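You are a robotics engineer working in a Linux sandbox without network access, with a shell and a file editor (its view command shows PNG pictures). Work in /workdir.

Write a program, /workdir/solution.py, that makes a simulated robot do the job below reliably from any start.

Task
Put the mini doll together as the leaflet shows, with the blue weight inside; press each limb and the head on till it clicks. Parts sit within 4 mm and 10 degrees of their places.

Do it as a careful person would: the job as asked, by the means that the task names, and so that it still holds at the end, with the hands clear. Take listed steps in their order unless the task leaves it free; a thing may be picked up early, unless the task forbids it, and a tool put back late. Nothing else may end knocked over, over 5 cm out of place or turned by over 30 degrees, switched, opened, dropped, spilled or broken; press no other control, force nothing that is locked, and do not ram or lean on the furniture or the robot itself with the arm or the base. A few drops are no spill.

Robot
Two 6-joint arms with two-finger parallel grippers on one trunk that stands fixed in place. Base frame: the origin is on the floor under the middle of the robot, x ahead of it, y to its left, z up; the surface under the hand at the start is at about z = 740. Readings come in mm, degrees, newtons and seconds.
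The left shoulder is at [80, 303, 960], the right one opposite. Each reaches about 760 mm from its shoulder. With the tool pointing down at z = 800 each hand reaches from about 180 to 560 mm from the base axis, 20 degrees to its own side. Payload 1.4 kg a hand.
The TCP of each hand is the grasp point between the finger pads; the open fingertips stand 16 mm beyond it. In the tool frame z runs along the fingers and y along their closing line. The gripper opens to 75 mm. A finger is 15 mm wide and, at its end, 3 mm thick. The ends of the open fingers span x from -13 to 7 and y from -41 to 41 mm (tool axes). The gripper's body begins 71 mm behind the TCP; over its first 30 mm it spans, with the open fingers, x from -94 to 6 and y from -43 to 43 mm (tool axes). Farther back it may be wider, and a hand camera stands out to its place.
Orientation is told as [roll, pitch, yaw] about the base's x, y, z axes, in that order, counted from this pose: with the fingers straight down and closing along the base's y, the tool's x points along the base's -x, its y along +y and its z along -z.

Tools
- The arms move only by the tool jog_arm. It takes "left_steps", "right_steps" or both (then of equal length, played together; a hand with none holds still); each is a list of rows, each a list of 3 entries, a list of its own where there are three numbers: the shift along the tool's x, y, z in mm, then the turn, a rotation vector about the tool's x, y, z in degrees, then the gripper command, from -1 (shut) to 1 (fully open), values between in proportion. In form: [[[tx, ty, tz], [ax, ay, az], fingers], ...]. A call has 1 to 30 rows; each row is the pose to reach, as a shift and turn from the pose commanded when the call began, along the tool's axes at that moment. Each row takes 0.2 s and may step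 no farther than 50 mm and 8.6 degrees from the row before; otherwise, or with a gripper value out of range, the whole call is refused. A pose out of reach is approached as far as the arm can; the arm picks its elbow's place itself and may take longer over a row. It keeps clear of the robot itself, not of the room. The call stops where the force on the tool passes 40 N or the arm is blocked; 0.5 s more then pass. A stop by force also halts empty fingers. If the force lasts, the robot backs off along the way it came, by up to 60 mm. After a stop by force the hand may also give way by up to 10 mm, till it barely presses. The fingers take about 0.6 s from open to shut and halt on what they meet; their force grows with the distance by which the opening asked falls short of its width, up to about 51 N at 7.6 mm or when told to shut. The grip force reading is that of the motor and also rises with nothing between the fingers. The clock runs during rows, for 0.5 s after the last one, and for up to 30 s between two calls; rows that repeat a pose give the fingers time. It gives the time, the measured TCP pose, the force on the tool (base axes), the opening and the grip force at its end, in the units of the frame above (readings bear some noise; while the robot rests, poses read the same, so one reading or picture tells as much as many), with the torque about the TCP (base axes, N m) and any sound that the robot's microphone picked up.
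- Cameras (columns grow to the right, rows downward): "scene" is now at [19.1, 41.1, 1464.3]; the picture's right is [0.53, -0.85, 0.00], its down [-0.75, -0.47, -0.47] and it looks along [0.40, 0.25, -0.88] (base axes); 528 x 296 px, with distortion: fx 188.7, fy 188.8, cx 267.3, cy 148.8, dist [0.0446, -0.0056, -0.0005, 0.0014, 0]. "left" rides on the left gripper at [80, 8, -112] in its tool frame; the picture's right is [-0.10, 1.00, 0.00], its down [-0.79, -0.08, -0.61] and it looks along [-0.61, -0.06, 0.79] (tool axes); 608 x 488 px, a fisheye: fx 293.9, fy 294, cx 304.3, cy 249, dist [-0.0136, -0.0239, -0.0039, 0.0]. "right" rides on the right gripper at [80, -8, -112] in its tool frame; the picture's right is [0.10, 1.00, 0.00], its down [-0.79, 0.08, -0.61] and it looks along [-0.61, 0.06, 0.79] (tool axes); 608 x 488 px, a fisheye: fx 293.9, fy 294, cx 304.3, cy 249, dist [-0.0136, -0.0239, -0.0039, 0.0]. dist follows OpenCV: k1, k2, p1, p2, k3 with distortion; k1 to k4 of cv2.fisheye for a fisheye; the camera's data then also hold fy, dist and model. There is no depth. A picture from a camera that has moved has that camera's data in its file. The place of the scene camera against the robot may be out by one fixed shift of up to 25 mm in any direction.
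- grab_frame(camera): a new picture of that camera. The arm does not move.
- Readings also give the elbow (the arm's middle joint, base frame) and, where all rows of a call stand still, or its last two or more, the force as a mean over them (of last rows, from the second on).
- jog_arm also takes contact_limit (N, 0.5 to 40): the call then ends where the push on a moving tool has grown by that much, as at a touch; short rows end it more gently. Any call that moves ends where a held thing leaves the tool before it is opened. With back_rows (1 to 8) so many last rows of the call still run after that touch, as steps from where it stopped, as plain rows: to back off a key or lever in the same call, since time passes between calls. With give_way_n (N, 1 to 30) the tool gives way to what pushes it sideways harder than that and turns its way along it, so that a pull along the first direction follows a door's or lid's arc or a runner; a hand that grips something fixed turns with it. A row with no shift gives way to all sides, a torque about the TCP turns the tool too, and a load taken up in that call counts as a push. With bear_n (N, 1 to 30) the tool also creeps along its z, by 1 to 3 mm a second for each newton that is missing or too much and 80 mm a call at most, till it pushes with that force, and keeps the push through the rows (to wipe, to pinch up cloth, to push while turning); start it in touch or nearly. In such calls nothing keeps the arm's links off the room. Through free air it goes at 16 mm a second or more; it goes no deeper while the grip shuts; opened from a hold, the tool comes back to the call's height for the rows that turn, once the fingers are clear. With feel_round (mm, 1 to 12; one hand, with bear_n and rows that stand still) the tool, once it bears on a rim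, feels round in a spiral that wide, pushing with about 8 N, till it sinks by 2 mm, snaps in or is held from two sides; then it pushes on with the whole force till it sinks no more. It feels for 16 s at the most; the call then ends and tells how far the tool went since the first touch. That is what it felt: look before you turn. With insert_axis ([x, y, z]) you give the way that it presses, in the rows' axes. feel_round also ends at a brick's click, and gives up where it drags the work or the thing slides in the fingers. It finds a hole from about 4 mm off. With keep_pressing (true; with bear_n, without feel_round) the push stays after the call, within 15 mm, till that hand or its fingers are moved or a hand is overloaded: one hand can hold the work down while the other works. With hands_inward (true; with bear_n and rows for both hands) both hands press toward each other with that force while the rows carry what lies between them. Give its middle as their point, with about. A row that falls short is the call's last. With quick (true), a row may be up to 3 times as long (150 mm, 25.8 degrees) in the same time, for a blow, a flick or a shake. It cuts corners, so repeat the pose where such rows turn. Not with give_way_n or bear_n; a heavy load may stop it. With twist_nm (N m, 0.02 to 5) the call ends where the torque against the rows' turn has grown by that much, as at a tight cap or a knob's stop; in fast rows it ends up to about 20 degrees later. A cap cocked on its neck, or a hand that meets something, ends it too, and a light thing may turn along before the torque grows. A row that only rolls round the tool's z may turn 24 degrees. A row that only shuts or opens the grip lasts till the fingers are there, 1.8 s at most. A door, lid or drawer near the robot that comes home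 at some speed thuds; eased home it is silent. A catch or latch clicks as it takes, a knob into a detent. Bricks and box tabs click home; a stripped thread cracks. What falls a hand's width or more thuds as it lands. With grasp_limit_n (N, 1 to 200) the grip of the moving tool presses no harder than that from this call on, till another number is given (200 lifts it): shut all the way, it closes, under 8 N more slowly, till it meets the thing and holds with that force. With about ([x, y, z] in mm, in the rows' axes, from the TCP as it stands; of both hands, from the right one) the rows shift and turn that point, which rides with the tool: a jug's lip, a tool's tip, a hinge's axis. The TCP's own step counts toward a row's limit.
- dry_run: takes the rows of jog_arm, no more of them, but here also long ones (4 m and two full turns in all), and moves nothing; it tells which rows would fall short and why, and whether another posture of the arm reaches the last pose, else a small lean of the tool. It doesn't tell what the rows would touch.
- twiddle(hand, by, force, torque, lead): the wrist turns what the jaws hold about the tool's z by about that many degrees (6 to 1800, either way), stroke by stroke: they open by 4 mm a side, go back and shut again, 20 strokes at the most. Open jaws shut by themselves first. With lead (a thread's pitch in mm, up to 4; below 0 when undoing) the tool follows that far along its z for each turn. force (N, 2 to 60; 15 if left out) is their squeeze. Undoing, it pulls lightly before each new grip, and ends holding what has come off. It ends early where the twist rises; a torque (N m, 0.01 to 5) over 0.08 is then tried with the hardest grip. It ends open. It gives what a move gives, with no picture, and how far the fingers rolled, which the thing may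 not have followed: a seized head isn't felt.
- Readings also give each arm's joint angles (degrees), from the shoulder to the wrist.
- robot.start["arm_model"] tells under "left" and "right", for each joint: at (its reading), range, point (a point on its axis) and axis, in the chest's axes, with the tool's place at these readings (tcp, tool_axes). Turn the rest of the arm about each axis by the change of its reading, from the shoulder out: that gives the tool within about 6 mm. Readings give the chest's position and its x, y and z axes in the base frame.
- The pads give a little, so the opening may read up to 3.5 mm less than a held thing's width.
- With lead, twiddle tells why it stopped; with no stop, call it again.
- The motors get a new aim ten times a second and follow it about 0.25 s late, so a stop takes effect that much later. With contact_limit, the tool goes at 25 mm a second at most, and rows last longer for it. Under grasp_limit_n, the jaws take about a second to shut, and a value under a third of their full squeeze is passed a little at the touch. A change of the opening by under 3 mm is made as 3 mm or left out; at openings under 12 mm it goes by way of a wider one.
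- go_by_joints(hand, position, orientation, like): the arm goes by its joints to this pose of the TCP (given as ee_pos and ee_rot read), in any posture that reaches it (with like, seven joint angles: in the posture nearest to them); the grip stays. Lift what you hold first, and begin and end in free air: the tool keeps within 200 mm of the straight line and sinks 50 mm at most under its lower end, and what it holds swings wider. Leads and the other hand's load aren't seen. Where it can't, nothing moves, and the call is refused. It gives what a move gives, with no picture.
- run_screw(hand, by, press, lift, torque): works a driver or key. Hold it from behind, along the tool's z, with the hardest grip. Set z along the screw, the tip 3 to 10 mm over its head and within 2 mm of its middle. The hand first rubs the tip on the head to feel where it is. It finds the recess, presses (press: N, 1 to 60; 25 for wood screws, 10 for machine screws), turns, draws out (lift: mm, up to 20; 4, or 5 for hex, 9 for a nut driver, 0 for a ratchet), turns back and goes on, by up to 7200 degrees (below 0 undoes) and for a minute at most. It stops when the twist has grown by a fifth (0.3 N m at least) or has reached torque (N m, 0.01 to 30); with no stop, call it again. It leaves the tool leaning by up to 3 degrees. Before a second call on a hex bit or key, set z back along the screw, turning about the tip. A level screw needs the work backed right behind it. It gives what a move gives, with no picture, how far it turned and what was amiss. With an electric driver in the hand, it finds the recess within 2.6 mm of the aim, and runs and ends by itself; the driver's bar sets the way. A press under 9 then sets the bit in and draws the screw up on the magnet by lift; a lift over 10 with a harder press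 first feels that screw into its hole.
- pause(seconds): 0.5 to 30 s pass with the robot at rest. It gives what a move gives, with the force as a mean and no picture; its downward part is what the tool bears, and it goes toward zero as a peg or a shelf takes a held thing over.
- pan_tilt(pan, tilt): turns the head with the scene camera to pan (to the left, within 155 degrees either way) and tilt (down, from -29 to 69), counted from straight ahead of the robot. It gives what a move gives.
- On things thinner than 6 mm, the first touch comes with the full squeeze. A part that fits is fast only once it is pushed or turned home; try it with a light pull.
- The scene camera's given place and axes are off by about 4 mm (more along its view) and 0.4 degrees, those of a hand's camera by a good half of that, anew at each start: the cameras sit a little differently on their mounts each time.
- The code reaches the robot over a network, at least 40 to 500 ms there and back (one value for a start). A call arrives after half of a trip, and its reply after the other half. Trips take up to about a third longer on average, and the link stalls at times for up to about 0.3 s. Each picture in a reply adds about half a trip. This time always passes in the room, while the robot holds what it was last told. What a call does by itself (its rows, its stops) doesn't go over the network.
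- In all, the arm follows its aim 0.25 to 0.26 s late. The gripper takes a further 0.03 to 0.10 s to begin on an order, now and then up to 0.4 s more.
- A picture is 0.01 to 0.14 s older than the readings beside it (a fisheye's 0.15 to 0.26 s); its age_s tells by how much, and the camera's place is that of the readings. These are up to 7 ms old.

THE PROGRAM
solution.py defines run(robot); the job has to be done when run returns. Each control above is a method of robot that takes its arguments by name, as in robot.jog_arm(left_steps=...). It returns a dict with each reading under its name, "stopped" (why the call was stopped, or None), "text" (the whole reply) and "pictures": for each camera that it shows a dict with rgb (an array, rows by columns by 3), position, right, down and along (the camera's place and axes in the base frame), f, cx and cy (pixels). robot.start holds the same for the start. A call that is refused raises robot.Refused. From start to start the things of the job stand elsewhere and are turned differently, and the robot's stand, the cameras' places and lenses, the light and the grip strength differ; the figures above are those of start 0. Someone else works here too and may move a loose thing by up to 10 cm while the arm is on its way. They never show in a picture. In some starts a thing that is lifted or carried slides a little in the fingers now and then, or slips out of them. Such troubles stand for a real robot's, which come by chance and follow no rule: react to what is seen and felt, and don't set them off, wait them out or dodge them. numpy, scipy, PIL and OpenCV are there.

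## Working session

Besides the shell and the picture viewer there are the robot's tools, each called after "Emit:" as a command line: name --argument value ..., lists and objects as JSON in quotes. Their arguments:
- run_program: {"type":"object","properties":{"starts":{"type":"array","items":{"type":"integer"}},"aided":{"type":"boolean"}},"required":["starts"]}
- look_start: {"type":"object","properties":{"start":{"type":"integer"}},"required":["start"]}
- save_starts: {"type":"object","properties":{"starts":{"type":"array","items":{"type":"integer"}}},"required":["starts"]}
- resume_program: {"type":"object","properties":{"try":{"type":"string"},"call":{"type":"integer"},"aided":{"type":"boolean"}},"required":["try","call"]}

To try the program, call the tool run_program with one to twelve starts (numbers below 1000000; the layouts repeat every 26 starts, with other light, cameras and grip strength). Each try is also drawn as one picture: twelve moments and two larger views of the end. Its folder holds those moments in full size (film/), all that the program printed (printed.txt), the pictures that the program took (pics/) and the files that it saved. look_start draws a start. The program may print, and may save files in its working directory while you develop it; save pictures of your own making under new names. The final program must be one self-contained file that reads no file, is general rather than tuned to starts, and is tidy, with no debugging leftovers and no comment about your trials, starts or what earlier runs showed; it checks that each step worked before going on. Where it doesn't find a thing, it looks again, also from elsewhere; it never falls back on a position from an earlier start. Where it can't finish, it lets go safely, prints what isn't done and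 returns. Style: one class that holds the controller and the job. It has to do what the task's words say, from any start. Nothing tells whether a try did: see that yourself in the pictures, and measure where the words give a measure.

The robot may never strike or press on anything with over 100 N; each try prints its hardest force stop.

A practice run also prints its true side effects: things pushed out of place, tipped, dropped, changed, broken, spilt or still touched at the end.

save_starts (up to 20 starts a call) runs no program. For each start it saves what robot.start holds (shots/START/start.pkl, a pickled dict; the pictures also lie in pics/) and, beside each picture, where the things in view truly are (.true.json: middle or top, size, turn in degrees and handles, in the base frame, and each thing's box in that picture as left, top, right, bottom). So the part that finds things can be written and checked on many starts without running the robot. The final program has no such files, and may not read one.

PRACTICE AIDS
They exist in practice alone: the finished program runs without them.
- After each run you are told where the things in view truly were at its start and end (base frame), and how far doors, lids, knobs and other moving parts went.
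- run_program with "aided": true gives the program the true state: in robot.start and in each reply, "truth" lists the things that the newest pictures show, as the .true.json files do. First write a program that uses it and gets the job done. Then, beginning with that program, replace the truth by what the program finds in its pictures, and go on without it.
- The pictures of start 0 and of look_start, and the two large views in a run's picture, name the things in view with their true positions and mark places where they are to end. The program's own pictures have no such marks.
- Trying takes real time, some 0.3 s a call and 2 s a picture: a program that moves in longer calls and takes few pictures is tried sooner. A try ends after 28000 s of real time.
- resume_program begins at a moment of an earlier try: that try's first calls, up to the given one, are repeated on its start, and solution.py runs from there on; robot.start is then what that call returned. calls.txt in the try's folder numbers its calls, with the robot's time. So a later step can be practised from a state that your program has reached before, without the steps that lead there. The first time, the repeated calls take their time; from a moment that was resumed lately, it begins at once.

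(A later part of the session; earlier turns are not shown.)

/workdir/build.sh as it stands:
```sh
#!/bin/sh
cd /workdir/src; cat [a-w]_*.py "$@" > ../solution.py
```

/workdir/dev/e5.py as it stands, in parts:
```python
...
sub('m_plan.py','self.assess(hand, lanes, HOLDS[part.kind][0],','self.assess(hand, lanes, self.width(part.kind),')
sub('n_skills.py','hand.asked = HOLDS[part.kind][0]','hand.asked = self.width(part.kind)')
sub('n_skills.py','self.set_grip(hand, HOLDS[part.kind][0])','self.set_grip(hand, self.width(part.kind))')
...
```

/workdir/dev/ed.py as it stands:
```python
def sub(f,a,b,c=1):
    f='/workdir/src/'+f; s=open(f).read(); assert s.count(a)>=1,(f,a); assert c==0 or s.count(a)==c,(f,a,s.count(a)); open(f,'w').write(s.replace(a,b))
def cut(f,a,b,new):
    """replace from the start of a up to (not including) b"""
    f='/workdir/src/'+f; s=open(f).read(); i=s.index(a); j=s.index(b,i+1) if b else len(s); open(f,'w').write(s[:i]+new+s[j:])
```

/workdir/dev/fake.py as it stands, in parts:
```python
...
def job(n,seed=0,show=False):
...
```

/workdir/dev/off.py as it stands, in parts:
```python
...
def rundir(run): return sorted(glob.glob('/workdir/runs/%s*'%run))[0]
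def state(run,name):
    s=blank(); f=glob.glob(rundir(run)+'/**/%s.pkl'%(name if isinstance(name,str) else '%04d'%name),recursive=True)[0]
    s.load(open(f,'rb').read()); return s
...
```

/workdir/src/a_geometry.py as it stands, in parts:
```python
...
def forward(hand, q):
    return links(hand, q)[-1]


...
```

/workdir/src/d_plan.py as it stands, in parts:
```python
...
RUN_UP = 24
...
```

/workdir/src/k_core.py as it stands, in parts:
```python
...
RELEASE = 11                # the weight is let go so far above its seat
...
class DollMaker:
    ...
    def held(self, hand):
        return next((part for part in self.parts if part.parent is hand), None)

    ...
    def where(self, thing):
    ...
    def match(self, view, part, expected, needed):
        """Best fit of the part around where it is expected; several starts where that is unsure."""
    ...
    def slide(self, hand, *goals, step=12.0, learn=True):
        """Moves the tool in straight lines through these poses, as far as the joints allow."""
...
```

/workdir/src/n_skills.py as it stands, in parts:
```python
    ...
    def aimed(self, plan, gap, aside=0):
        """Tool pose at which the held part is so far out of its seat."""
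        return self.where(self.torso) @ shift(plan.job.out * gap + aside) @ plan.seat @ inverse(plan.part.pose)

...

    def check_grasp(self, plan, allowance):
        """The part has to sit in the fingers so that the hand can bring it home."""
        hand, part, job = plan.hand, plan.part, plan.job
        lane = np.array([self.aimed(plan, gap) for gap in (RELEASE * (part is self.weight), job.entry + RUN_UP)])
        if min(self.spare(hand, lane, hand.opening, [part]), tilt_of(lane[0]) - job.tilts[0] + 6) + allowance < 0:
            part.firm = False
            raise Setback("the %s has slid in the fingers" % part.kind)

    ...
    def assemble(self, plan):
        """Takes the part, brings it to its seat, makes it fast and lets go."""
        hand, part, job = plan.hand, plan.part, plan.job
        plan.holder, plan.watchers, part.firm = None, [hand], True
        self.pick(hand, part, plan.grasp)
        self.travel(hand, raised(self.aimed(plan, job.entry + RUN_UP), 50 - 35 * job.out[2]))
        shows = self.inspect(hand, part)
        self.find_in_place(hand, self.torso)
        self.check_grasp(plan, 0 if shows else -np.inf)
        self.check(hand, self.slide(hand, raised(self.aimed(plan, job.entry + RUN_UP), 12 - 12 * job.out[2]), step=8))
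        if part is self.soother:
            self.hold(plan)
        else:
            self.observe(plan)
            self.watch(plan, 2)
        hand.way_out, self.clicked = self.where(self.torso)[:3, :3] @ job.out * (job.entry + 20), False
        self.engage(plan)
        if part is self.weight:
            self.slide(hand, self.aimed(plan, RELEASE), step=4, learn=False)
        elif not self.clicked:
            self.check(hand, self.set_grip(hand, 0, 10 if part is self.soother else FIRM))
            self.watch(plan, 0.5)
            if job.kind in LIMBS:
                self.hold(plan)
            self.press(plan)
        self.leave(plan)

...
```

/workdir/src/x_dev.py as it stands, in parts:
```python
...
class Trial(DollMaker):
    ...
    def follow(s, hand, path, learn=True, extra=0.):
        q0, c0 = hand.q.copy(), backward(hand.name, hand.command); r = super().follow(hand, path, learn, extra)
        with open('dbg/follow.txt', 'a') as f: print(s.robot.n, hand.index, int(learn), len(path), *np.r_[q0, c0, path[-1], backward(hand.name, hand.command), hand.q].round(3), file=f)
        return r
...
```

Emit:
run_program --starts '[264,265,266,267,268,269,270,271,272,273,274,275]'

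```text
start 264: the program ran to its end; ended at 1078 s after 652 calls; force stops 0; side effects: none; picture: runs/075_start264/film.png
truly, at the start (base frame, mm): mini doll torso middle [396.0, 417.0, 788.0], turned 50.0 degrees; body weight middle [649.0, 274.0, 781.0], turned 123.0 degrees; mini doll leg middle [377.0, 256.0, 758.0], turned 36.0 degrees; mini doll leg middle [425.0, -18.0, 758.0], turned 35.0 degrees; mini doll arm middle [516.0, 342.0, 750.0], turned -176.0 degrees; mini doll arm middle [632.0, 107.0, 750.0], turned 159.0 degrees; mini doll head middle [517.0, 125.0, 774.0], turned 57.0 degrees; magnetic soother middle [583.0, 32.0, 748.0], turned 74.0 degrees; pink baby t-shirt middle [534.0, -450.0, 742.0], its own corners (two of the hem, then the upper outer ends) [[367.0, -603.0, 742.0], [338.0, -335.0, 745.0], [599.0, -232.0, 743.0], [643.0, -648.0, 743.0]], the middle of its top edge [693.0, -433.0, 742.0], 100% lying open
truly, at the end (base frame, mm): mini doll torso middle [495.0, -102.0, 788.0], turned -84.0 degrees; mini doll leg middle [435.0, -139.0, 760.0], turned 120.0 degrees; mini doll leg middle [429.0, -76.0, 760.0], turned -115.0 degrees; mini doll arm middle [462.0, -59.0, 810.0], turned -161.0 degrees; mini doll arm middle [471.0, -150.0, 810.0], turned 172.0 degrees; mini doll head middle [492.0, -102.0, 862.0], turned -85.0 degrees; magnetic soother middle [452.0, -105.0, 846.0], turned -85.0 degrees; pink baby t-shirt middle [534.0, -450.0, 742.0], its own corners (two of the hem, then the upper outer ends) [[367.0, -603.0, 742.0], [338.0, -335.0, 745.0], [599.0, -232.0, 743.0], [643.0, -648.0, 743.0]], the middle of its top edge [693.0, -433.0, 742.0], 100% lying open
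 | The doll is put together.

start 265: the program ran to its end; ended at 1190 s after 685 calls; force stops 0; side effects: none; picture: runs/075_start265/film.png
truly, at the start (base frame, mm): mini doll torso middle [438.0, 81.0, 788.0], turned 97.0 degrees; body weight middle [536.0, 220.0, 781.0], turned 90.0 degrees; mini doll leg middle [306.0, 114.0, 758.0], turned 82.0 degrees; mini doll leg middle [467.0, -34.0, 758.0], turned 24.0 degrees; mini doll arm middle [360.0, 236.0, 750.0], turned -128.0 degrees; mini doll arm middle [650.0, 68.0, 750.0], turned -170.0 degrees; mini doll head middle [705.0, -42.0, 774.0], turned 91.0 degrees; magnetic soother middle [655.0, -134.0, 748.0], turned -170.0 degrees
truly, at the end (base frame, mm): mini doll torso middle [471.0, 66.0, 788.0], turned -102.0 degrees; mini doll leg middle [402.0, 49.0, 760.0], turned -86.0 degrees; mini doll leg middle [416.0, 111.0, 760.0], turned 59.0 degrees; mini doll arm middle [453.0, 117.0, 810.0], turned -178.0 degrees; mini doll arm middle [433.0, 28.0, 810.0], turned 154.0 degrees; mini doll head middle [468.0, 67.0, 862.0], turned -103.0 degrees; magnetic soother middle [428.0, 76.0, 846.0], turned 76.0 degrees
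no room to set the left arm down | The doll is put together.

start 266: the program ran to its end; ended at 1346 s after 644 calls; force stops 0; side effects: none; picture: runs/075_start266/film.png
truly, at the start (base frame, mm): mini doll torso middle [329.0, 128.0, 788.0], turned -139.0 degrees; body weight middle [442.0, 182.0, 781.0], turned 114.0 degrees; mini doll leg middle [433.0, 126.0, 758.0], turned -11.0 degrees; mini doll leg middle [321.0, 38.0, 758.0], turned -23.0 degrees; mini doll arm middle [577.0, 182.0, 750.0], turned -153.0 degrees; mini doll arm middle [562.0, -45.0, 750.0], turned 148.0 degrees; mini doll head middle [493.0, -136.0, 774.0], turned -100.0 degrees; magnetic soother middle [499.0, 34.0, 748.0], turned 77.0 degrees
truly, at the end (base frame, mm): mini doll torso middle [421.0, -204.0, 788.0], turned -97.0 degrees; mini doll leg middle [355.0, -227.0, 760.0], turned 126.0 degrees; mini doll leg middle [363.0, -165.0, 760.0], turned 64.0 degrees; mini doll arm middle [399.0, -155.0, 809.0], turned -173.0 degrees; mini doll arm middle [388.0, -246.0, 810.0], turned 159.0 degrees; mini doll head middle [419.0, -203.0, 862.0], turned -97.0 degrees; magnetic soother middle [378.0, -199.0, 846.0], turned -96.0 degrees; pink baby t-shirt middle [483.0, -500.0, 742.0], its own corners (two of the hem, then the upper outer ends) [[316.0, -653.0, 742.0], [288.0, -385.0, 745.0], [549.0, -283.0, 743.0], [593.0, -699.0, 743.0]], the middle of its top edge [643.0, -483.0, 742.0], 100% lying open
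the leg has moved; the right hand was stopped | The doll is put together.

start 267: the program ran to its end; ended at 1418 s after 851 calls; force stops 0; side effects: none; picture: runs/075_start267/film.png
truly, at the start (base frame, mm): mini doll torso middle [534.0, 263.0, 788.0], turned 5.0 degrees; body weight middle [709.0, 36.0, 781.0], turned -56.0 degrees; mini doll leg middle [474.0, 166.0, 758.0], turned -1.0 degrees; mini doll leg middle [496.0, -18.0, 758.0], turned -1.0 degrees; mini doll arm middle [630.0, 239.0, 750.0], turned 154.0 degrees; mini doll arm middle [700.0, -58.0, 750.0], turned -148.0 degrees; mini doll head middle [681.0, -245.0, 774.0], turned -63.0 degrees; pink baby t-shirt middle [633.0, -550.0, 742.0], its own corners (two of the hem, then the upper outer ends) [[466.0, -703.0, 742.0], [438.0, -435.0, 745.0], [699.0, -333.0, 743.0], [743.0, -749.0, 743.0]], the middle of its top edge [793.0, -533.0, 742.0], 100% lying open
truly, at the end (base frame, mm): mini doll torso middle [532.0, -127.0, 788.0], turned -87.0 degrees; mini doll leg middle [468.0, -99.0, 760.0], turned 92.0 degrees; mini doll leg middle [471.0, -162.0, 760.0], turned -73.0 degrees; mini doll arm middle [502.0, -83.0, 809.0], turned -163.0 degrees; mini doll arm middle [507.0, -175.0, 810.0], turned 169.0 degrees; mini doll head middle [529.0, -127.0, 862.0], turned -87.0 degrees; magnetic soother middle [489.0, -130.0, 846.0], turned 93.0 degrees
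the left arm slipped out | The doll is put together.

start 268: the program ran to its end; ended at 1107 s after 647 calls; force stops 0; side effects: none; picture: runs/075_start268/film.png
truly, at the start (base frame, mm): mini doll torso middle [381.0, 165.0, 788.0], turned 102.0 degrees; body weight middle [510.0, 328.0, 781.0], turned 147.0 degrees; mini doll leg middle [485.0, 267.0, 758.0], turned 17.0 degrees; mini doll leg middle [504.0, 48.0, 758.0], turned -4.0 degrees; mini doll arm middle [603.0, 143.0, 750.0], turned -167.0 degrees; mini doll arm middle [632.0, 32.0, 750.0], turned 161.0 degrees; mini doll head middle [645.0, -178.0, 774.0], turned -25.0 degrees; magnetic soother middle [421.0, 62.0, 748.0], turned -82.0 degrees
truly, at the end (base frame, mm): mini doll torso middle [486.0, 172.0, 788.0], turned -86.0 degrees; mini doll leg middle [421.0, 199.0, 760.0], turned 75.0 degrees; mini doll leg middle [425.0, 136.0, 760.0], turned -175.0 degrees; mini doll arm middle [455.0, 215.0, 809.0], turned -162.0 degrees; mini doll arm middle [461.0, 124.0, 810.0], turned 170.0 degrees; mini doll head middle [483.0, 171.0, 862.0], turned -86.0 degrees; magnetic soother middle [443.0, 169.0, 846.0], turned -86.0 degrees; pink baby t-shirt middle [583.0, -500.0, 742.0], its own corners (two of the hem, then the upper outer ends) [[416.0, -653.0, 742.0], [388.0, -385.0, 745.0], [649.0, -283.0, 743.0], [693.0, -699.0, 743.0]], the middle of its top edge [743.0, -483.0, 742.0], 100% lying open
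the weight has slid in the fingers | The doll is put together.

start 269: the program ran to its end; ended at 1157 s after 595 calls; force stops 0; side effects: none; picture: runs/075_start269/film.png
truly, at the start (base frame, mm): mini doll torso middle [519.0, -178.0, 788.0], turned -174.0 degrees; body weight middle [483.0, -23.0, 781.0], turned 114.0 degrees; mini doll leg middle [531.0, 257.0, 758.0], turned 31.0 degrees; mini doll leg middle [616.0, -183.0, 758.0], turned 41.0 degrees; mini doll arm middle [539.0, 170.0, 750.0], turned -145.0 degrees; mini doll arm middle [626.0, -83.0, 750.0], turned -168.0 degrees; mini doll head middle [600.0, -282.0, 774.0], turned -57.0 degrees; magnetic soother middle [631.0, 80.0, 748.0], turned -54.0 degrees
truly, at the end (base frame, mm): mini doll torso middle [541.0, 43.0, 788.0], turned -99.0 degrees; mini doll leg middle [484.0, 84.0, 760.0], turned -128.0 degrees; mini doll leg middle [473.0, 22.0, 760.0], turned 111.0 degrees; mini doll arm middle [520.0, 92.0, 809.0], turned -175.0 degrees; mini doll arm middle [505.0, 2.0, 810.0], turned 157.0 degrees; mini doll head middle [538.0, 43.0, 862.0], turned -99.0 degrees; magnetic soother middle [498.0, 50.0, 846.0], turned -99.0 degrees
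 | The doll is put together.

start 270: the program ran to its end; ended at 1126 s after 667 calls; force stops 0; side effects: none; picture: runs/075_start270/film.png
truly, at the start (base frame, mm): mini doll torso middle [464.0, 153.0, 788.0], turned -141.0 degrees; body weight middle [543.0, 154.0, 781.0], turned -44.0 degrees; mini doll leg middle [435.0, 289.0, 758.0], turned 23.0 degrees; mini doll leg middle [455.0, -4.0, 758.0], turned 14.0 degrees; mini doll arm middle [668.0, 327.0, 750.0], turned -144.0 degrees; mini doll arm middle [552.0, 3.0, 750.0], turned 165.0 degrees; mini doll head middle [646.0, 204.0, 774.0], turned 57.0 degrees; magnetic soother middle [607.0, -91.0, 748.0], turned 166.0 degrees; pink baby t-shirt middle [583.0, -450.0, 742.0], its own corners (two of the hem, then the upper outer ends) [[416.0, -603.0, 742.0], [388.0, -335.0, 745.0], [649.0, -233.0, 743.0], [693.0, -649.0, 743.0]], the middle of its top edge [743.0, -433.0, 742.0], 100% lying open
truly, at the end (base frame, mm): mini doll torso middle [493.0, -102.0, 788.0], turned -81.0 degrees; mini doll leg middle [426.0, -82.0, 760.0], turned -110.0 degrees; mini doll leg middle [436.0, -143.0, 760.0], turned -78.0 degrees; mini doll arm middle [458.0, -62.0, 810.0], turned -157.0 degrees; mini doll arm middle [472.0, -152.0, 810.0], turned 175.0 degrees; mini doll head middle [490.0, -103.0, 862.0], turned -80.0 degrees; magnetic soother middle [450.0, -110.0, 846.0], turned -80.0 degrees; pink baby t-shirt middle [583.0, -450.0, 742.0], its own corners (two of the hem, then the upper outer ends) [[416.0, -603.0, 742.0], [388.0, -335.0, 745.0], [649.0, -233.0, 743.0], [693.0, -649.0, 743.0]], the middle of its top edge [743.0, -433.0, 742.0], 100% lying open
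the soother is not where it was | The doll is put together.

start 271: the program ran to its end; ended at 1073 s after 665 calls; force stops 0; side effects: none; picture: runs/075_start271/film.png
truly, at the start (base frame, mm): mini doll torso middle [414.0, 358.0, 788.0], turned 106.0 degrees; body weight middle [448.0, 94.0, 781.0], turned -175.0 degrees; mini doll leg middle [540.0, 321.0, 758.0], turned -21.0 degrees; mini doll leg middle [381.0, -40.0, 758.0], turned 43.0 degrees; mini doll arm middle [476.0, 163.0, 750.0], turned -156.0 degrees; mini doll arm middle [615.0, 56.0, 750.0], turned -167.0 degrees; mini doll head middle [553.0, -160.0, 774.0], turned -105.0 degrees; magnetic soother middle [350.0, 114.0, 748.0], turned 76.0 degrees; pink baby t-shirt middle [533.0, -500.0, 742.0], its own corners (two of the hem, then the upper outer ends) [[366.0, -653.0, 742.0], [338.0, -385.0, 745.0], [599.0, -283.0, 743.0], [643.0, -699.0, 743.0]], the middle of its top edge [693.0, -483.0, 742.0], 100% lying open
truly, at the end (base frame, mm): mini doll torso middle [494.0, 21.0, 788.0], turned -89.0 degrees; mini doll leg middle [431.0, 51.0, 760.0], turned 95.0 degrees; mini doll leg middle [432.0, -12.0, 760.0], turned -87.0 degrees; mini doll arm middle [465.0, 66.0, 809.0], turned -165.0 degrees; mini doll arm middle [467.0, -25.0, 809.0], turned 167.0 degrees; mini doll head middle [491.0, 21.0, 862.0], turned -89.0 degrees; magnetic soother middle [451.0, 21.0, 846.0], turned 91.0 degrees; pink baby t-shirt middle [533.0, -500.0, 742.0], its own corners (two of the hem, then the upper outer ends) [[366.0, -653.0, 742.0], [338.0, -385.0, 745.0], [599.0, -283.0, 743.0], [643.0, -699.0, 743.0]], the middle of its top edge [693.0, -483.0, 742.0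], 100% lying open
the weight has slid in the fingers; no room to set the left arm down | The doll is put together.

start 272: the program ran to its end; ended at 1106 s after 568 calls; force stops 0; side effects: none; picture: runs/075_start272/film.png
truly, at the start (base frame, mm): mini doll torso middle [450.0, 279.0, 788.0], turned -101.0 degrees; body weight middle [478.0, -22.0, 781.0], turned -18.0 degrees; mini doll leg middle [348.0, 205.0, 758.0], turned 23.0 degrees; mini doll leg middle [364.0, -175.0, 758.0], turned 20.0 degrees; mini doll arm middle [557.0, 176.0, 750.0], turned -168.0 degrees; mini doll arm middle [516.0, -90.0, 750.0], turned -155.0 degrees; mini doll head middle [534.0, 52.0, 774.0], turned -144.0 degrees; magnetic soother middle [336.0, 82.0, 748.0], turned -171.0 degrees; pink baby t-shirt middle [433.0, -550.0, 742.0], its own corners (two of the hem, then the upper outer ends) [[266.0, -703.0, 742.0], [238.0, -435.0, 745.0], [499.0, -333.0, 743.0], [543.0, -749.0, 743.0]], the middle of its top edge [593.0, -533.0, 742.0], 100% lying open
truly, at the end (base frame, mm): mini doll torso middle [477.0, 131.0, 788.0], turned -80.0 degrees; mini doll leg middle [410.0, 152.0, 760.0], turned 83.0 degrees; mini doll leg middle [420.0, 90.0, 760.0], turned -74.0 degrees; mini doll arm middle [441.0, 172.0, 809.0], turned -156.0 degrees; mini doll arm middle [457.0, 81.0, 810.0], turned 176.0 degrees; mini doll head middle [474.0, 131.0, 862.0], turned -80.0 degrees; magnetic soother middle [434.0, 124.0, 846.0], turned 100.0 degrees; pink baby t-shirt middle [433.0, -550.0, 742.0], its own corners (two of the hem, then the upper outer ends) [[266.0, -703.0, 742.0], [238.0, -435.0, 745.0], [499.0, -333.0, 743.0], [543.0, -749.0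, 743.0]], the middle of its top edge [593.0, -533.0, 742.0], 100% lying open
the left arm has moved | The doll is put together.

start 273: the program ran to its end; ended at 1327 s after 747 calls; force stops 0; side effects: none; picture: runs/075_start273/film.png
truly, at the start (base frame, mm): mini doll torso middle [491.0, 185.0, 788.0], turned 13.0 degrees; body weight middle [683.0, -12.0, 781.0], turned 3.0 degrees; mini doll leg middle [511.0, 100.0, 758.0], turned -18.0 degrees; mini doll leg middle [472.0, -202.0, 758.0], turned 7.0 degrees; mini doll arm middle [627.0, 139.0, 750.0], turned 150.0 degrees; mini doll arm middle [666.0, -172.0, 750.0], turned -169.0 degrees; mini doll head middle [676.0, -291.0, 774.0], turned 17.0 degrees
truly, at the end (base frame, mm): mini doll torso middle [538.0, -24.0, 788.0], turned -97.0 degrees; mini doll leg middle [480.0, 15.0, 760.0], turned 78.0 degrees; mini doll leg middle [472.0, -47.0, 760.0], turned -119.0 degrees; mini doll arm middle [516.0, 25.0, 810.0], turned -173.0 degrees; mini doll arm middle [504.0, -66.0, 810.0], turned 159.0 degrees; mini doll head middle [535.0, -24.0, 862.0], turned -97.0 degrees; magnetic soother middle [495.0, -19.0, 846.0], turned 83.0 degrees
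no room to set the left arm down; the fingers missed the soother | The doll is put together.

start 274: the program ran to its end; ended at 1294 s after 769 calls; force stops 0; side effects: none; picture: runs/075_start274/film.png
truly, at the start (base frame, mm): mini doll torso middle [545.0, -193.0, 788.0], turned 166.0 degrees; body weight middle [744.0, 110.0, 781.0], turned -93.0 degrees; mini doll leg middle [498.0, 246.0, 758.0], turned 13.0 degrees; mini doll leg middle [524.0, 6.0, 758.0], turned -5.0 degrees; mini doll arm middle [625.0, 156.0, 750.0], turned 153.0 degrees; mini doll arm middle [703.0, -38.0, 750.0], turned 174.0 degrees; mini doll head middle [503.0, 100.0, 774.0], turned 76.0 degrees; pink baby t-shirt middle [634.0, -500.0, 742.0], its own corners (two of the hem, then the upper outer ends) [[467.0, -653.0, 742.0], [438.0, -385.0, 745.0], [699.0, -282.0, 743.0], [743.0, -698.0, 743.0]], the middle of its top edge [793.0, -483.0, 742.0], 100% lying open
truly, at the end (base frame, mm): mini doll torso middle [535.0, -159.0, 788.0], turned -86.0 degrees; mini doll leg middle [470.0, -132.0, 760.0], turned -117.0 degrees; mini doll leg middle [474.0, -194.0, 760.0], turned -74.0 degrees; mini doll arm middle [504.0, -115.0, 810.0], turned -163.0 degrees; mini doll arm middle [510.0, -207.0, 809.0], turned 170.0 degrees; mini doll head middle [532.0, -159.0, 862.0], turned -86.0 degrees; magnetic soother middle [492.0, -162.0, 846.0], turned 94.0 degrees; pink baby t-shirt middle [634.0, -500.0, 742.0], its own corners (two of the hem, then the upper outer ends) [[467.0, -653.0, 742.0], [438.0, -385.0, 745.0], [699.0, -282.0, 743.0], [743.0, -698.0, 743.0]], the middle of its top edge [793.0, -483.0, 742.0], 100% lying open
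 | The doll is put together.

start 275: the program ran to its end; ended at 1576 s after 891 calls; force stops 0; side effects: none; picture: runs/075_start275/film.png
truly, at the start (base frame, mm): mini doll torso middle [479.0, 90.0, 788.0], turned 88.0 degrees; body weight middle [725.0, 358.0, 781.0], turned 135.0 degrees; mini doll leg middle [587.0, 177.0, 758.0], turned 10.0 degrees; mini doll leg middle [613.0, 105.0, 758.0], turned 3.0 degrees; mini doll arm middle [529.0, 269.0, 750.0], turned 155.0 degrees; mini doll arm middle [654.0, 10.0, 750.0], turned 163.0 degrees; mini doll head middle [594.0, -159.0, 774.0], turned -26.0 degrees; magnetic soother middle [665.0, -93.0, 748.0], turned -94.0 degrees
truly, at the end (base frame, mm): mini doll torso middle [553.0, -76.0, 788.0], turned -79.0 degrees; mini doll leg middle [485.0, -58.0, 760.0], turned 90.0 degrees; mini doll leg middle [497.0, -119.0, 760.0], turned -71.0 degrees; mini doll arm middle [516.0, -37.0, 810.0], turned -155.0 degrees; mini doll arm middle [534.0, -126.0, 810.0], turned 177.0 degrees; mini doll head middle [550.0, -77.0, 862.0], turned -78.0 degrees; magnetic soother middle [511.0, -85.0, 846.0], turned -78.0 degrees; pink baby t-shirt middle [633.0, -450.0, 742.0], its own corners (two of the hem, then the upper outer ends) [[466.0, -603.0, 742.0], [438.0, -335.0, 745.0], [699.0, -233.0, 743.0], [743.0, -649.0, 743.0]], the middle of its top edge [793.0, -433.0, 742.0], 100% lying open
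 | The doll is put together.
```

```bash
cd /workdir; cp old/solution_run073.py solution.py; for s in 265 266 268 270 271 273; do echo "== $s"; grep -B6 -A3 "^Setback" runs/075_start$s/dbg/log.txt | sed 's/  */ /g; s/(.\([a-z_]*\)., [0-9]*)/\1/g' | cut -c1-135; done
```

```text
== 265
#383 look right True head:0.76/310/1 lefta:0.81/166/0
#389 look right False head:0.76/312/9 !lefta:0.30/95/0
#390 look right True head:0.76/312/1 lefta:0.82/130/4
#395 picked 16.4 [ -7.74 -10.68 0.98 -0.56 0.53 14.27]
#395 PUT [ 606.18 -24.79 752.4 5.65 -0.97 -111.1 ]
#398 look right True head:0.96/122/3 lefta:0.69/97/0 sooth:0.90/46/0
Setback: no room to set the left arm down
#398 RECOVER [prepare, prepare, restage, move, put_down, put_down]
#404 PICK right left arm at [ 606.61 -25.56 867.3 5.61 -0.85 -110.66] tilt 48
#404 picked 16.4 [ 0. 0. -0. 0. 0. 0.]
== 266
#231 put [-1.13 1.21 0.32 0.06 -0.09 0.04]
#231 PICK left leg at [354.09 18.12 753.53 0.51 -0.3 149.96] tilt 24
#236 look left True torso:0.70/112/0 head:0.99/109/0 leg:0.77/156/0 leg:0.98/248/0 lefta:0.99/44/0 right:0.93/109/1 sooth:0.95/42/0
#238 FORGET leg
#238 FOUND leg [377. -41. 754. 1. -0. 159.] merit 0.87
#238 look left True head:0.99/62/0 leg:0.78/154/0 leg:0.98/165/0 lefta:0.98/47/0 right:0.96/101/3
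Setback: the leg has moved
#238 RECOVER [prepare, prepare, restage, move, pick, pick, grip, find_in_place]
#243 look left True head:0.99/110/0 leg:0.88/162/0 leg:0.98/266/0 right:0.92/116/0 sooth:0.94/56/0
#245 look left True torso:0.79/328/1 head:0.95/232/0 weigh:0.93/37/0 leg:0.75/110/0 leg:0.95/343/0
--
#575 look left True torso:0.81/241/0 head:0.95/182/0 leg:0.89/282/0 leg:0.93/166/0 lefta:0.94/192/0 right:0.87/160/0 sooth:0.92/43/0
#578 HOLD
#581 look right True torso:0.96/109/0 head:0.98/254/0 leg:0.96/101/0 !right:0.98/15/0 sooth:1.14/23/0
#582 look left True torso:0.77/243/0 head:0.90/160/1 leg:0.81/302/0 leg:0.91/178/0 lefta:0.91/179/0 right:0.72/169/0 sooth:0.86/40/0
#582 read [-3.98 -9.62 29.52] seen [ -3.55 -11.06 28.27 -0.75 1.61 0.06] F [-0.4 0.1 0.7]
#583 jog_arm ['right hand out of reach, approached as far as the arm can: row 5 (row 5: the arm would meet the other arm; short by 3.0 
Setback: the right hand was stopped
#583 RECOVER [assemble, assemble, hold, hold, check]
#588 jog_arm ['left hand out of reach, approached as far as the arm can: row 1 (row 1: the arm would meet the other arm; short by 9.0 m
#590 JOB soother
== 268
#74 look left True torso:0.71/104/0 weigh:0.85/242/0 leg:0.93/180/0 leg:0.88/49/0 lefta:0.88/29/0 right:0.89/51/0
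#76 look left True torso:0.71/91/0 weigh:0.88/253/1 leg:0.97/164/0 leg:1.03/25/0 right:0.84/52/0
#79 look left True !torso:0.87/17/0 weigh:0.87/184/0 leg:0.96/167/0 !leg:1.09/18/0
#80 picked 20.2 [ 0.2 0.35 4.57 -0.31 -0.47 -0.88]
#82 look left True torso:0.80/394/3 weigh:0.95/188/0 leg:0.88/91/1 lefta:0.84/151/0 right:0.91/165/1 sooth:0.92/52/0
#83 look left True torso:0.80/396/0 weigh:0.95/188/0 leg:0.88/91/0 lefta:0.82/151/0 right:0.92/165/0 sooth:0.91/52/0
Setback: the weight has slid in the fingers
#83 RECOVER [assemble, assemble, check_grasp]
#86 PICK left weight at [483.91 176.21 872.13 0.65 0.5 -14.22] tilt 15
#86 picked 20.2 [ 0. -0. 0. 0. 0. 0.]
== 270
#565 JOB soother
#565 PICK right soother at [606.31 -83.69 739.64 0.04 0.09 1.74] tilt -24
#572 look right True torso:0.88/239/1 head:0.95/170/1 leg:0.96/47/0 lefta:0.85/90/0 right:0.94/179/0 sooth:0.99/80/0
#574 FORGET soother
#574 look right False torso:0.82/280/0 head:0.98/138/4 leg:0.95/86/0 lefta:0.89/122/0 right:0.92/196/0
#575 look right False torso:0.82/277/0 head:1.01/145/0 leg:0.94/88/0 lefta:0.87/125/0 right:0.93/196/0
Setback: the soother is not where it was
#575 RECOVER [assemble, assemble, pick, pick, grip, find_in_place]
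#583 FOUND soother [ 553. -107. 751. 113. 12. 17.] merit 0.93
#583 look left True torso:0.62/150/0 leg:0.94/129/2 right:0.87/107/0 sooth:0.99/33/0
== 271
#94 look left True torso:0.81/495/1 head:0.97/164/0 weigh:0.91/252/1 leg:0.83/163/0 lefta:0.83/140/0 right:0.56/183/3 sooth:0.86/68/0
#97 look left True torso:0.78/418/4 head:0.93/167/0 weigh:0.89/255/1 leg:0.74/150/0 lefta:0.84/138/0 right:0.83/241/6 sooth:0.83/65/0
#101 look left True torso:0.79/540/2 head:0.97/166/0 weigh:0.92/196/0 leg:0.80/37/0 lefta:0.81/139/0 right:0.84/250/2 sooth:0.84/64/0
#104 picked 20.7 [ 0.06 -0.29 4.85 -0.81 0.12 -1.17]
#108 look left True torso:0.87/487/5 head:0.94/59/0 weigh:0.96/199/0 leg:0.96/214/1 lefta:0.88/200/0
#109 look left True torso:0.87/489/0 head:0.95/59/0 weigh:0.96/197/0 leg:0.97/214/0 lefta:0.88/200/0
Setback: the weight has slid in the fingers
#109 RECOVER [assemble, assemble, check_grasp]
#113 PICK left weight at [487.32 27.71 868.96 0.06 1.25 45.01] tilt 30
#113 picked 20.7 [-0. -0. 0. 0. 0. 0.]
--
#451 look right True torso:0.89/285/0 lefta:0.81/52/2
#454 picked 14.4 [ -8.01 -3.78 -0.36 -23.99 15.07 11.17]
#454 PUT [ 470.02 -112.85 752.4 5.71 -1.39 -118.96]
#458 look right False torso:0.79/184/2 head:0.97/120/0 leg:0.71/121/0 leg:1.01/165/1 right:0.87/195/1
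#459 look right False torso:0.78/176/0 head:0.97/119/0 leg:0.67/124/0 leg:1.04/158/0 !lefta:0.45/27/0 right:0.90/195/0
#460 look right True torso:0.80/179/0 head:0.96/123/0 leg:0.71/116/0 leg:1.08/149/0 lefta:0.94/92/7 right:0.90/196/0
Setback: no room to set the left arm down
#460 RECOVER [prepare, prepare, restage, move, put_down, put_down]
#465 PICK right left arm at [464.37 -83.33 852.34 -15.75 -29.76 -88.64] tilt 58
#465 picked 14.0 [0. 0. 0. 0. 0. 0.]
== 273
#289 look right True head:0.86/352/0 lefta:0.85/202/0 right:0.94/135/0 sooth:0.93/23/0
#294 look right False head:0.85/354/5 !lefta:0.27/76/1 right:0.96/136/1 sooth:0.94/52/0
#295 look right True head:0.86/354/0 lefta:0.92/122/7 right:0.94/136/0 sooth:0.94/52/0
#301 picked 16.1 [ -9.13 -11.68 1.25 -0.65 0.05 17.01]
#301 PUT [ 649.89 -175.38 752.4 5.78 -2.22 -133.72]
#305 look right True head:0.92/88/2 lefta:0.89/124/0 sooth:0.86/67/2
Setback: no room to set the left arm down
#305 RECOVER [prepare, prepare, restage, move, put_down, put_down]
#310 PICK right left arm at [ 648.84 -177.55 863.29 5.07 -0.47 -132.83] tilt 32
#310 picked 16.1 [ 0. -0. 0. 0. 0. 0.]
--
#659 PICK left soother at [541.05 116.9 739.83 -1.08 1.34 -25.03] tilt -24
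#663 look left True torso:0.76/151/0 leg:0.88/178/0 right:0.93/123/0 sooth:0.99/82/1
#665 look left True leg:0.95/208/0 right:0.79/149/0 sooth:0.99/101/0
#667 look left True leg:0.95/195/0 sooth:0.99/115/0
#669 look left True sooth:0.99/126/0
#671 FORGET soother
Setback: the fingers missed the soother
#671 RECOVER [assemble, assemble, pick, pick, grip]
#678 FOUND soother [538. 99. 740. 0. -0. -25.] merit 0.90
#678 look left True torso:0.90/189/0 head:0.98/218/0 leg:0.97/202/0 leg:0.98/184/0 lefta:0.87/198/0 right:0.91/203/0 sooth:0.99/70/0
```

```bash
cd /workdir/dev; export OMP_NUM_THREADS=1 OPENBLAS_NUM_THREADS=1
cat > pz.py <<'E'
from off import *
import re,collections
D=collections.defaultdict(list)
for d in sorted(glob.glob('/workdir/runs/07[245]*')):
    L=open(d+'/dbg/log.txt').read().split('\n'); cur=None
    for l in L:
        m=re.match(r'#(\d+) PICK (\w+) (.*) at',l)
        if m: cur=m.groups()
        m=re.match(r'#(\d+) picked ([\d.]+) \[(.*)\]',l)
        if m and cur and m.group(1)!=cur[0]: D[cur[2]].append([float(x) for x in m.group(3).split()])
for k,v in D.items(): print(k,len(v),'z pct',np.percentile(np.array(v)[:,2],[5,25,50,75,95]))
for run,ns in (('075_start268',(79,80)),('075_start271',(101,104))):
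    F=np.loadtxt(rundir(run)+'/dbg/follow.txt'); print(open(rundir(run)+'/calls.txt').read().split('\n')[ns[0]-8:ns[1]+1])
    for f in sorted(glob.glob(rundir(run)+'/dbg/0*.pkl')):
        n=int(f[-8:-4])
        if ns[0]-8<=n<=ns[1]+5:
            s=state(run,n); h=s.hands[0]; print(n,'tool',s.where(h)[:3,3],'read',forward('left',h.q)[:3,3],'cmd',h.command[:3,3],'weight',s.where(s.weight)[:3,3],h.opening)
E
python3 pz.py
```

```text
torso 44 z pct [-0.32  0.23  0.9   1.67  3.68]
weight 35 z pct [-1.01 -0.38  0.88  2.45  4.59]
leg 66 z pct [-2.09 -0.8   0.04  0.77  2.  ]
right arm 51 z pct [-2.   -0.28  0.23  0.62  1.77]
left arm 55 z pct [-1.85 -0.07  0.78  1.56  2.99]
head 36 z pct [-0.78  0.16  0.72  2.02  4.54]
soother 43 z pct [-2.21 -1.05  0.    1.2   3.12]
['72 160.9 s grab_frame', '73 163.5 s jog_arm', '74 163.6 s grab_frame', '75 166.0 s jog_arm', '76 166.1 s grab_frame', '77 170.1 s jog_arm', '78 171.2 s pause', '79 171.3 s grab_frame', '80 174.0 s jog_arm', '81 178.2 s jog_arm']
72 tool [510.29 329.17 863.43] read [508.  330.2 861.7] cmd [506.71 330.73 853.27] weight [510.27 328.29 739.57] 47.6
74 tool [510.64 329.05 836.58] read [508.5 330.2 834.6] cmd [506.25 330.89 826.55] weight [510.18 328.34 739.59] 47.6
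76 tool [510.64 329.19 821.85] read [508.7 330.3 820. ] cmd [505.97 330.91 812.49] weight [510.17 328.38 739.64] 47.6
79 tool [508.78 329.28 817.63] read [506.8 330.2 816. ] cmd [505.97 330.91 812.49] weight [508.91 328.3  739.69] 20.2
82 tool [483.66 174.78 950.19] read [482.5 177.  948.7] cmd [483.37 175.95 952.34] weight [483.   174.68 872.83] 20.2
83 tool [484.34 175.88 949.49] read [482.5 177.  948.7] cmd [483.37 175.95 952.34] weight [483.93 176.27 872.08] 20.2
['94 177.2 s grab_frame', '95 179.7 s jog_arm', '96 180.7 s pause', '97 180.8 s grab_frame', '98 184.4 s jog_arm', '99 185.5 s pause', '100 186.5 s pause', '101 186.6 s grab_frame', '102 188.8 s jog_arm', '103 189.9 s pause', '104 190.9 s pause', '105 197.5 s jog_arm']
94 tool [448.69  95.58 836.14] read [449.2 106.1 835.1] cmd [448.32 106.29 828.15] weight [447.38  91.28 740.05] 48.0
97 tool [449.03  95.47 821.6 ] read [449.7 105.8 820.7] cmd [448.47 106.47 813.98] weight [447.36  91.63 740.13] 48.0
101 tool [448.26  96.24 816.79] read [448.8 105.9 816. ] cmd [448.47 106.47 813.98] weight [446.34  93.   740.33] 20.7
108 tool [487.29  27.66 945.7 ] read [489.2  35.5 941.9] cmd [492.05  33.43 954.92] weight [486.51  25.41 869.3 ] 20.7
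109 tool [488.29  29.69 944.55] read [489.2  35.5 941.9] cmd [492.05  33.43 954.92] weight [487.36  27.83 868.36] 20.7
```

```bash
cd /workdir/dev; export OMP_NUM_THREADS=1 OPENBLAS_NUM_THREADS=1
python3 - <<'E'
from ed import *
f='n_skills.py'
sub(f,'''    def check_grasp(self, plan, allowance):
''','''    def last_gap(self, plan):
        """How far out of its seat a part is let go: the weight drops the last bit, the more the lower it is held."""
        return (RELEASE + np.clip((plan.grasp @ plan.part.pose)[2, 3], 0, 8)) * (plan.part is self.weight)

    def check_grasp(self, plan, allowance):
''')
sub(f,"for gap in (RELEASE * (part is self.weight), job.entry + RUN_UP)]","for gap in (self.last_gap(plan), job.entry + RUN_UP)]")
sub(f,"self.slide(hand, self.aimed(plan, RELEASE), step=4, learn=False)","self.slide(hand, self.aimed(plan, self.last_gap(plan)), step=4, learn=False)")
E
timeout 200 python3 fake.py 0 1 2 3 | cut -c1-120; cd ..; ./build.sh x_dev.py
```

```text
 0  29s moves 2 left 0 | L:torso(32)>495,-71,-178 L:weight(40)*39 R:leg(48)*48 L:leg(48)*48 L:rarm(48)*44 L:larm(32)>376
 1  40s moves 4 left 0 | L:torso(24)>458,130,171 L:weight(16)*16 R:leg(48)*47 R:leg(32)>555,-78,-171 L:leg(48)*47 L:rarm
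 2  32s moves 4 left 0 | L:torso(24)>481,37,162 L:weight(40)*39 R:leg(48)*48 L:soother(24)>489,139,24 L:leg(48)*48 R:lar
 3  50s moves 4 left 0 | L:torso(24)>447,143,-178 L:weight(16)*15 L:leg(0)>312,182,-123 R:leg(48)*47 L:leg(24)>307,-133,
```

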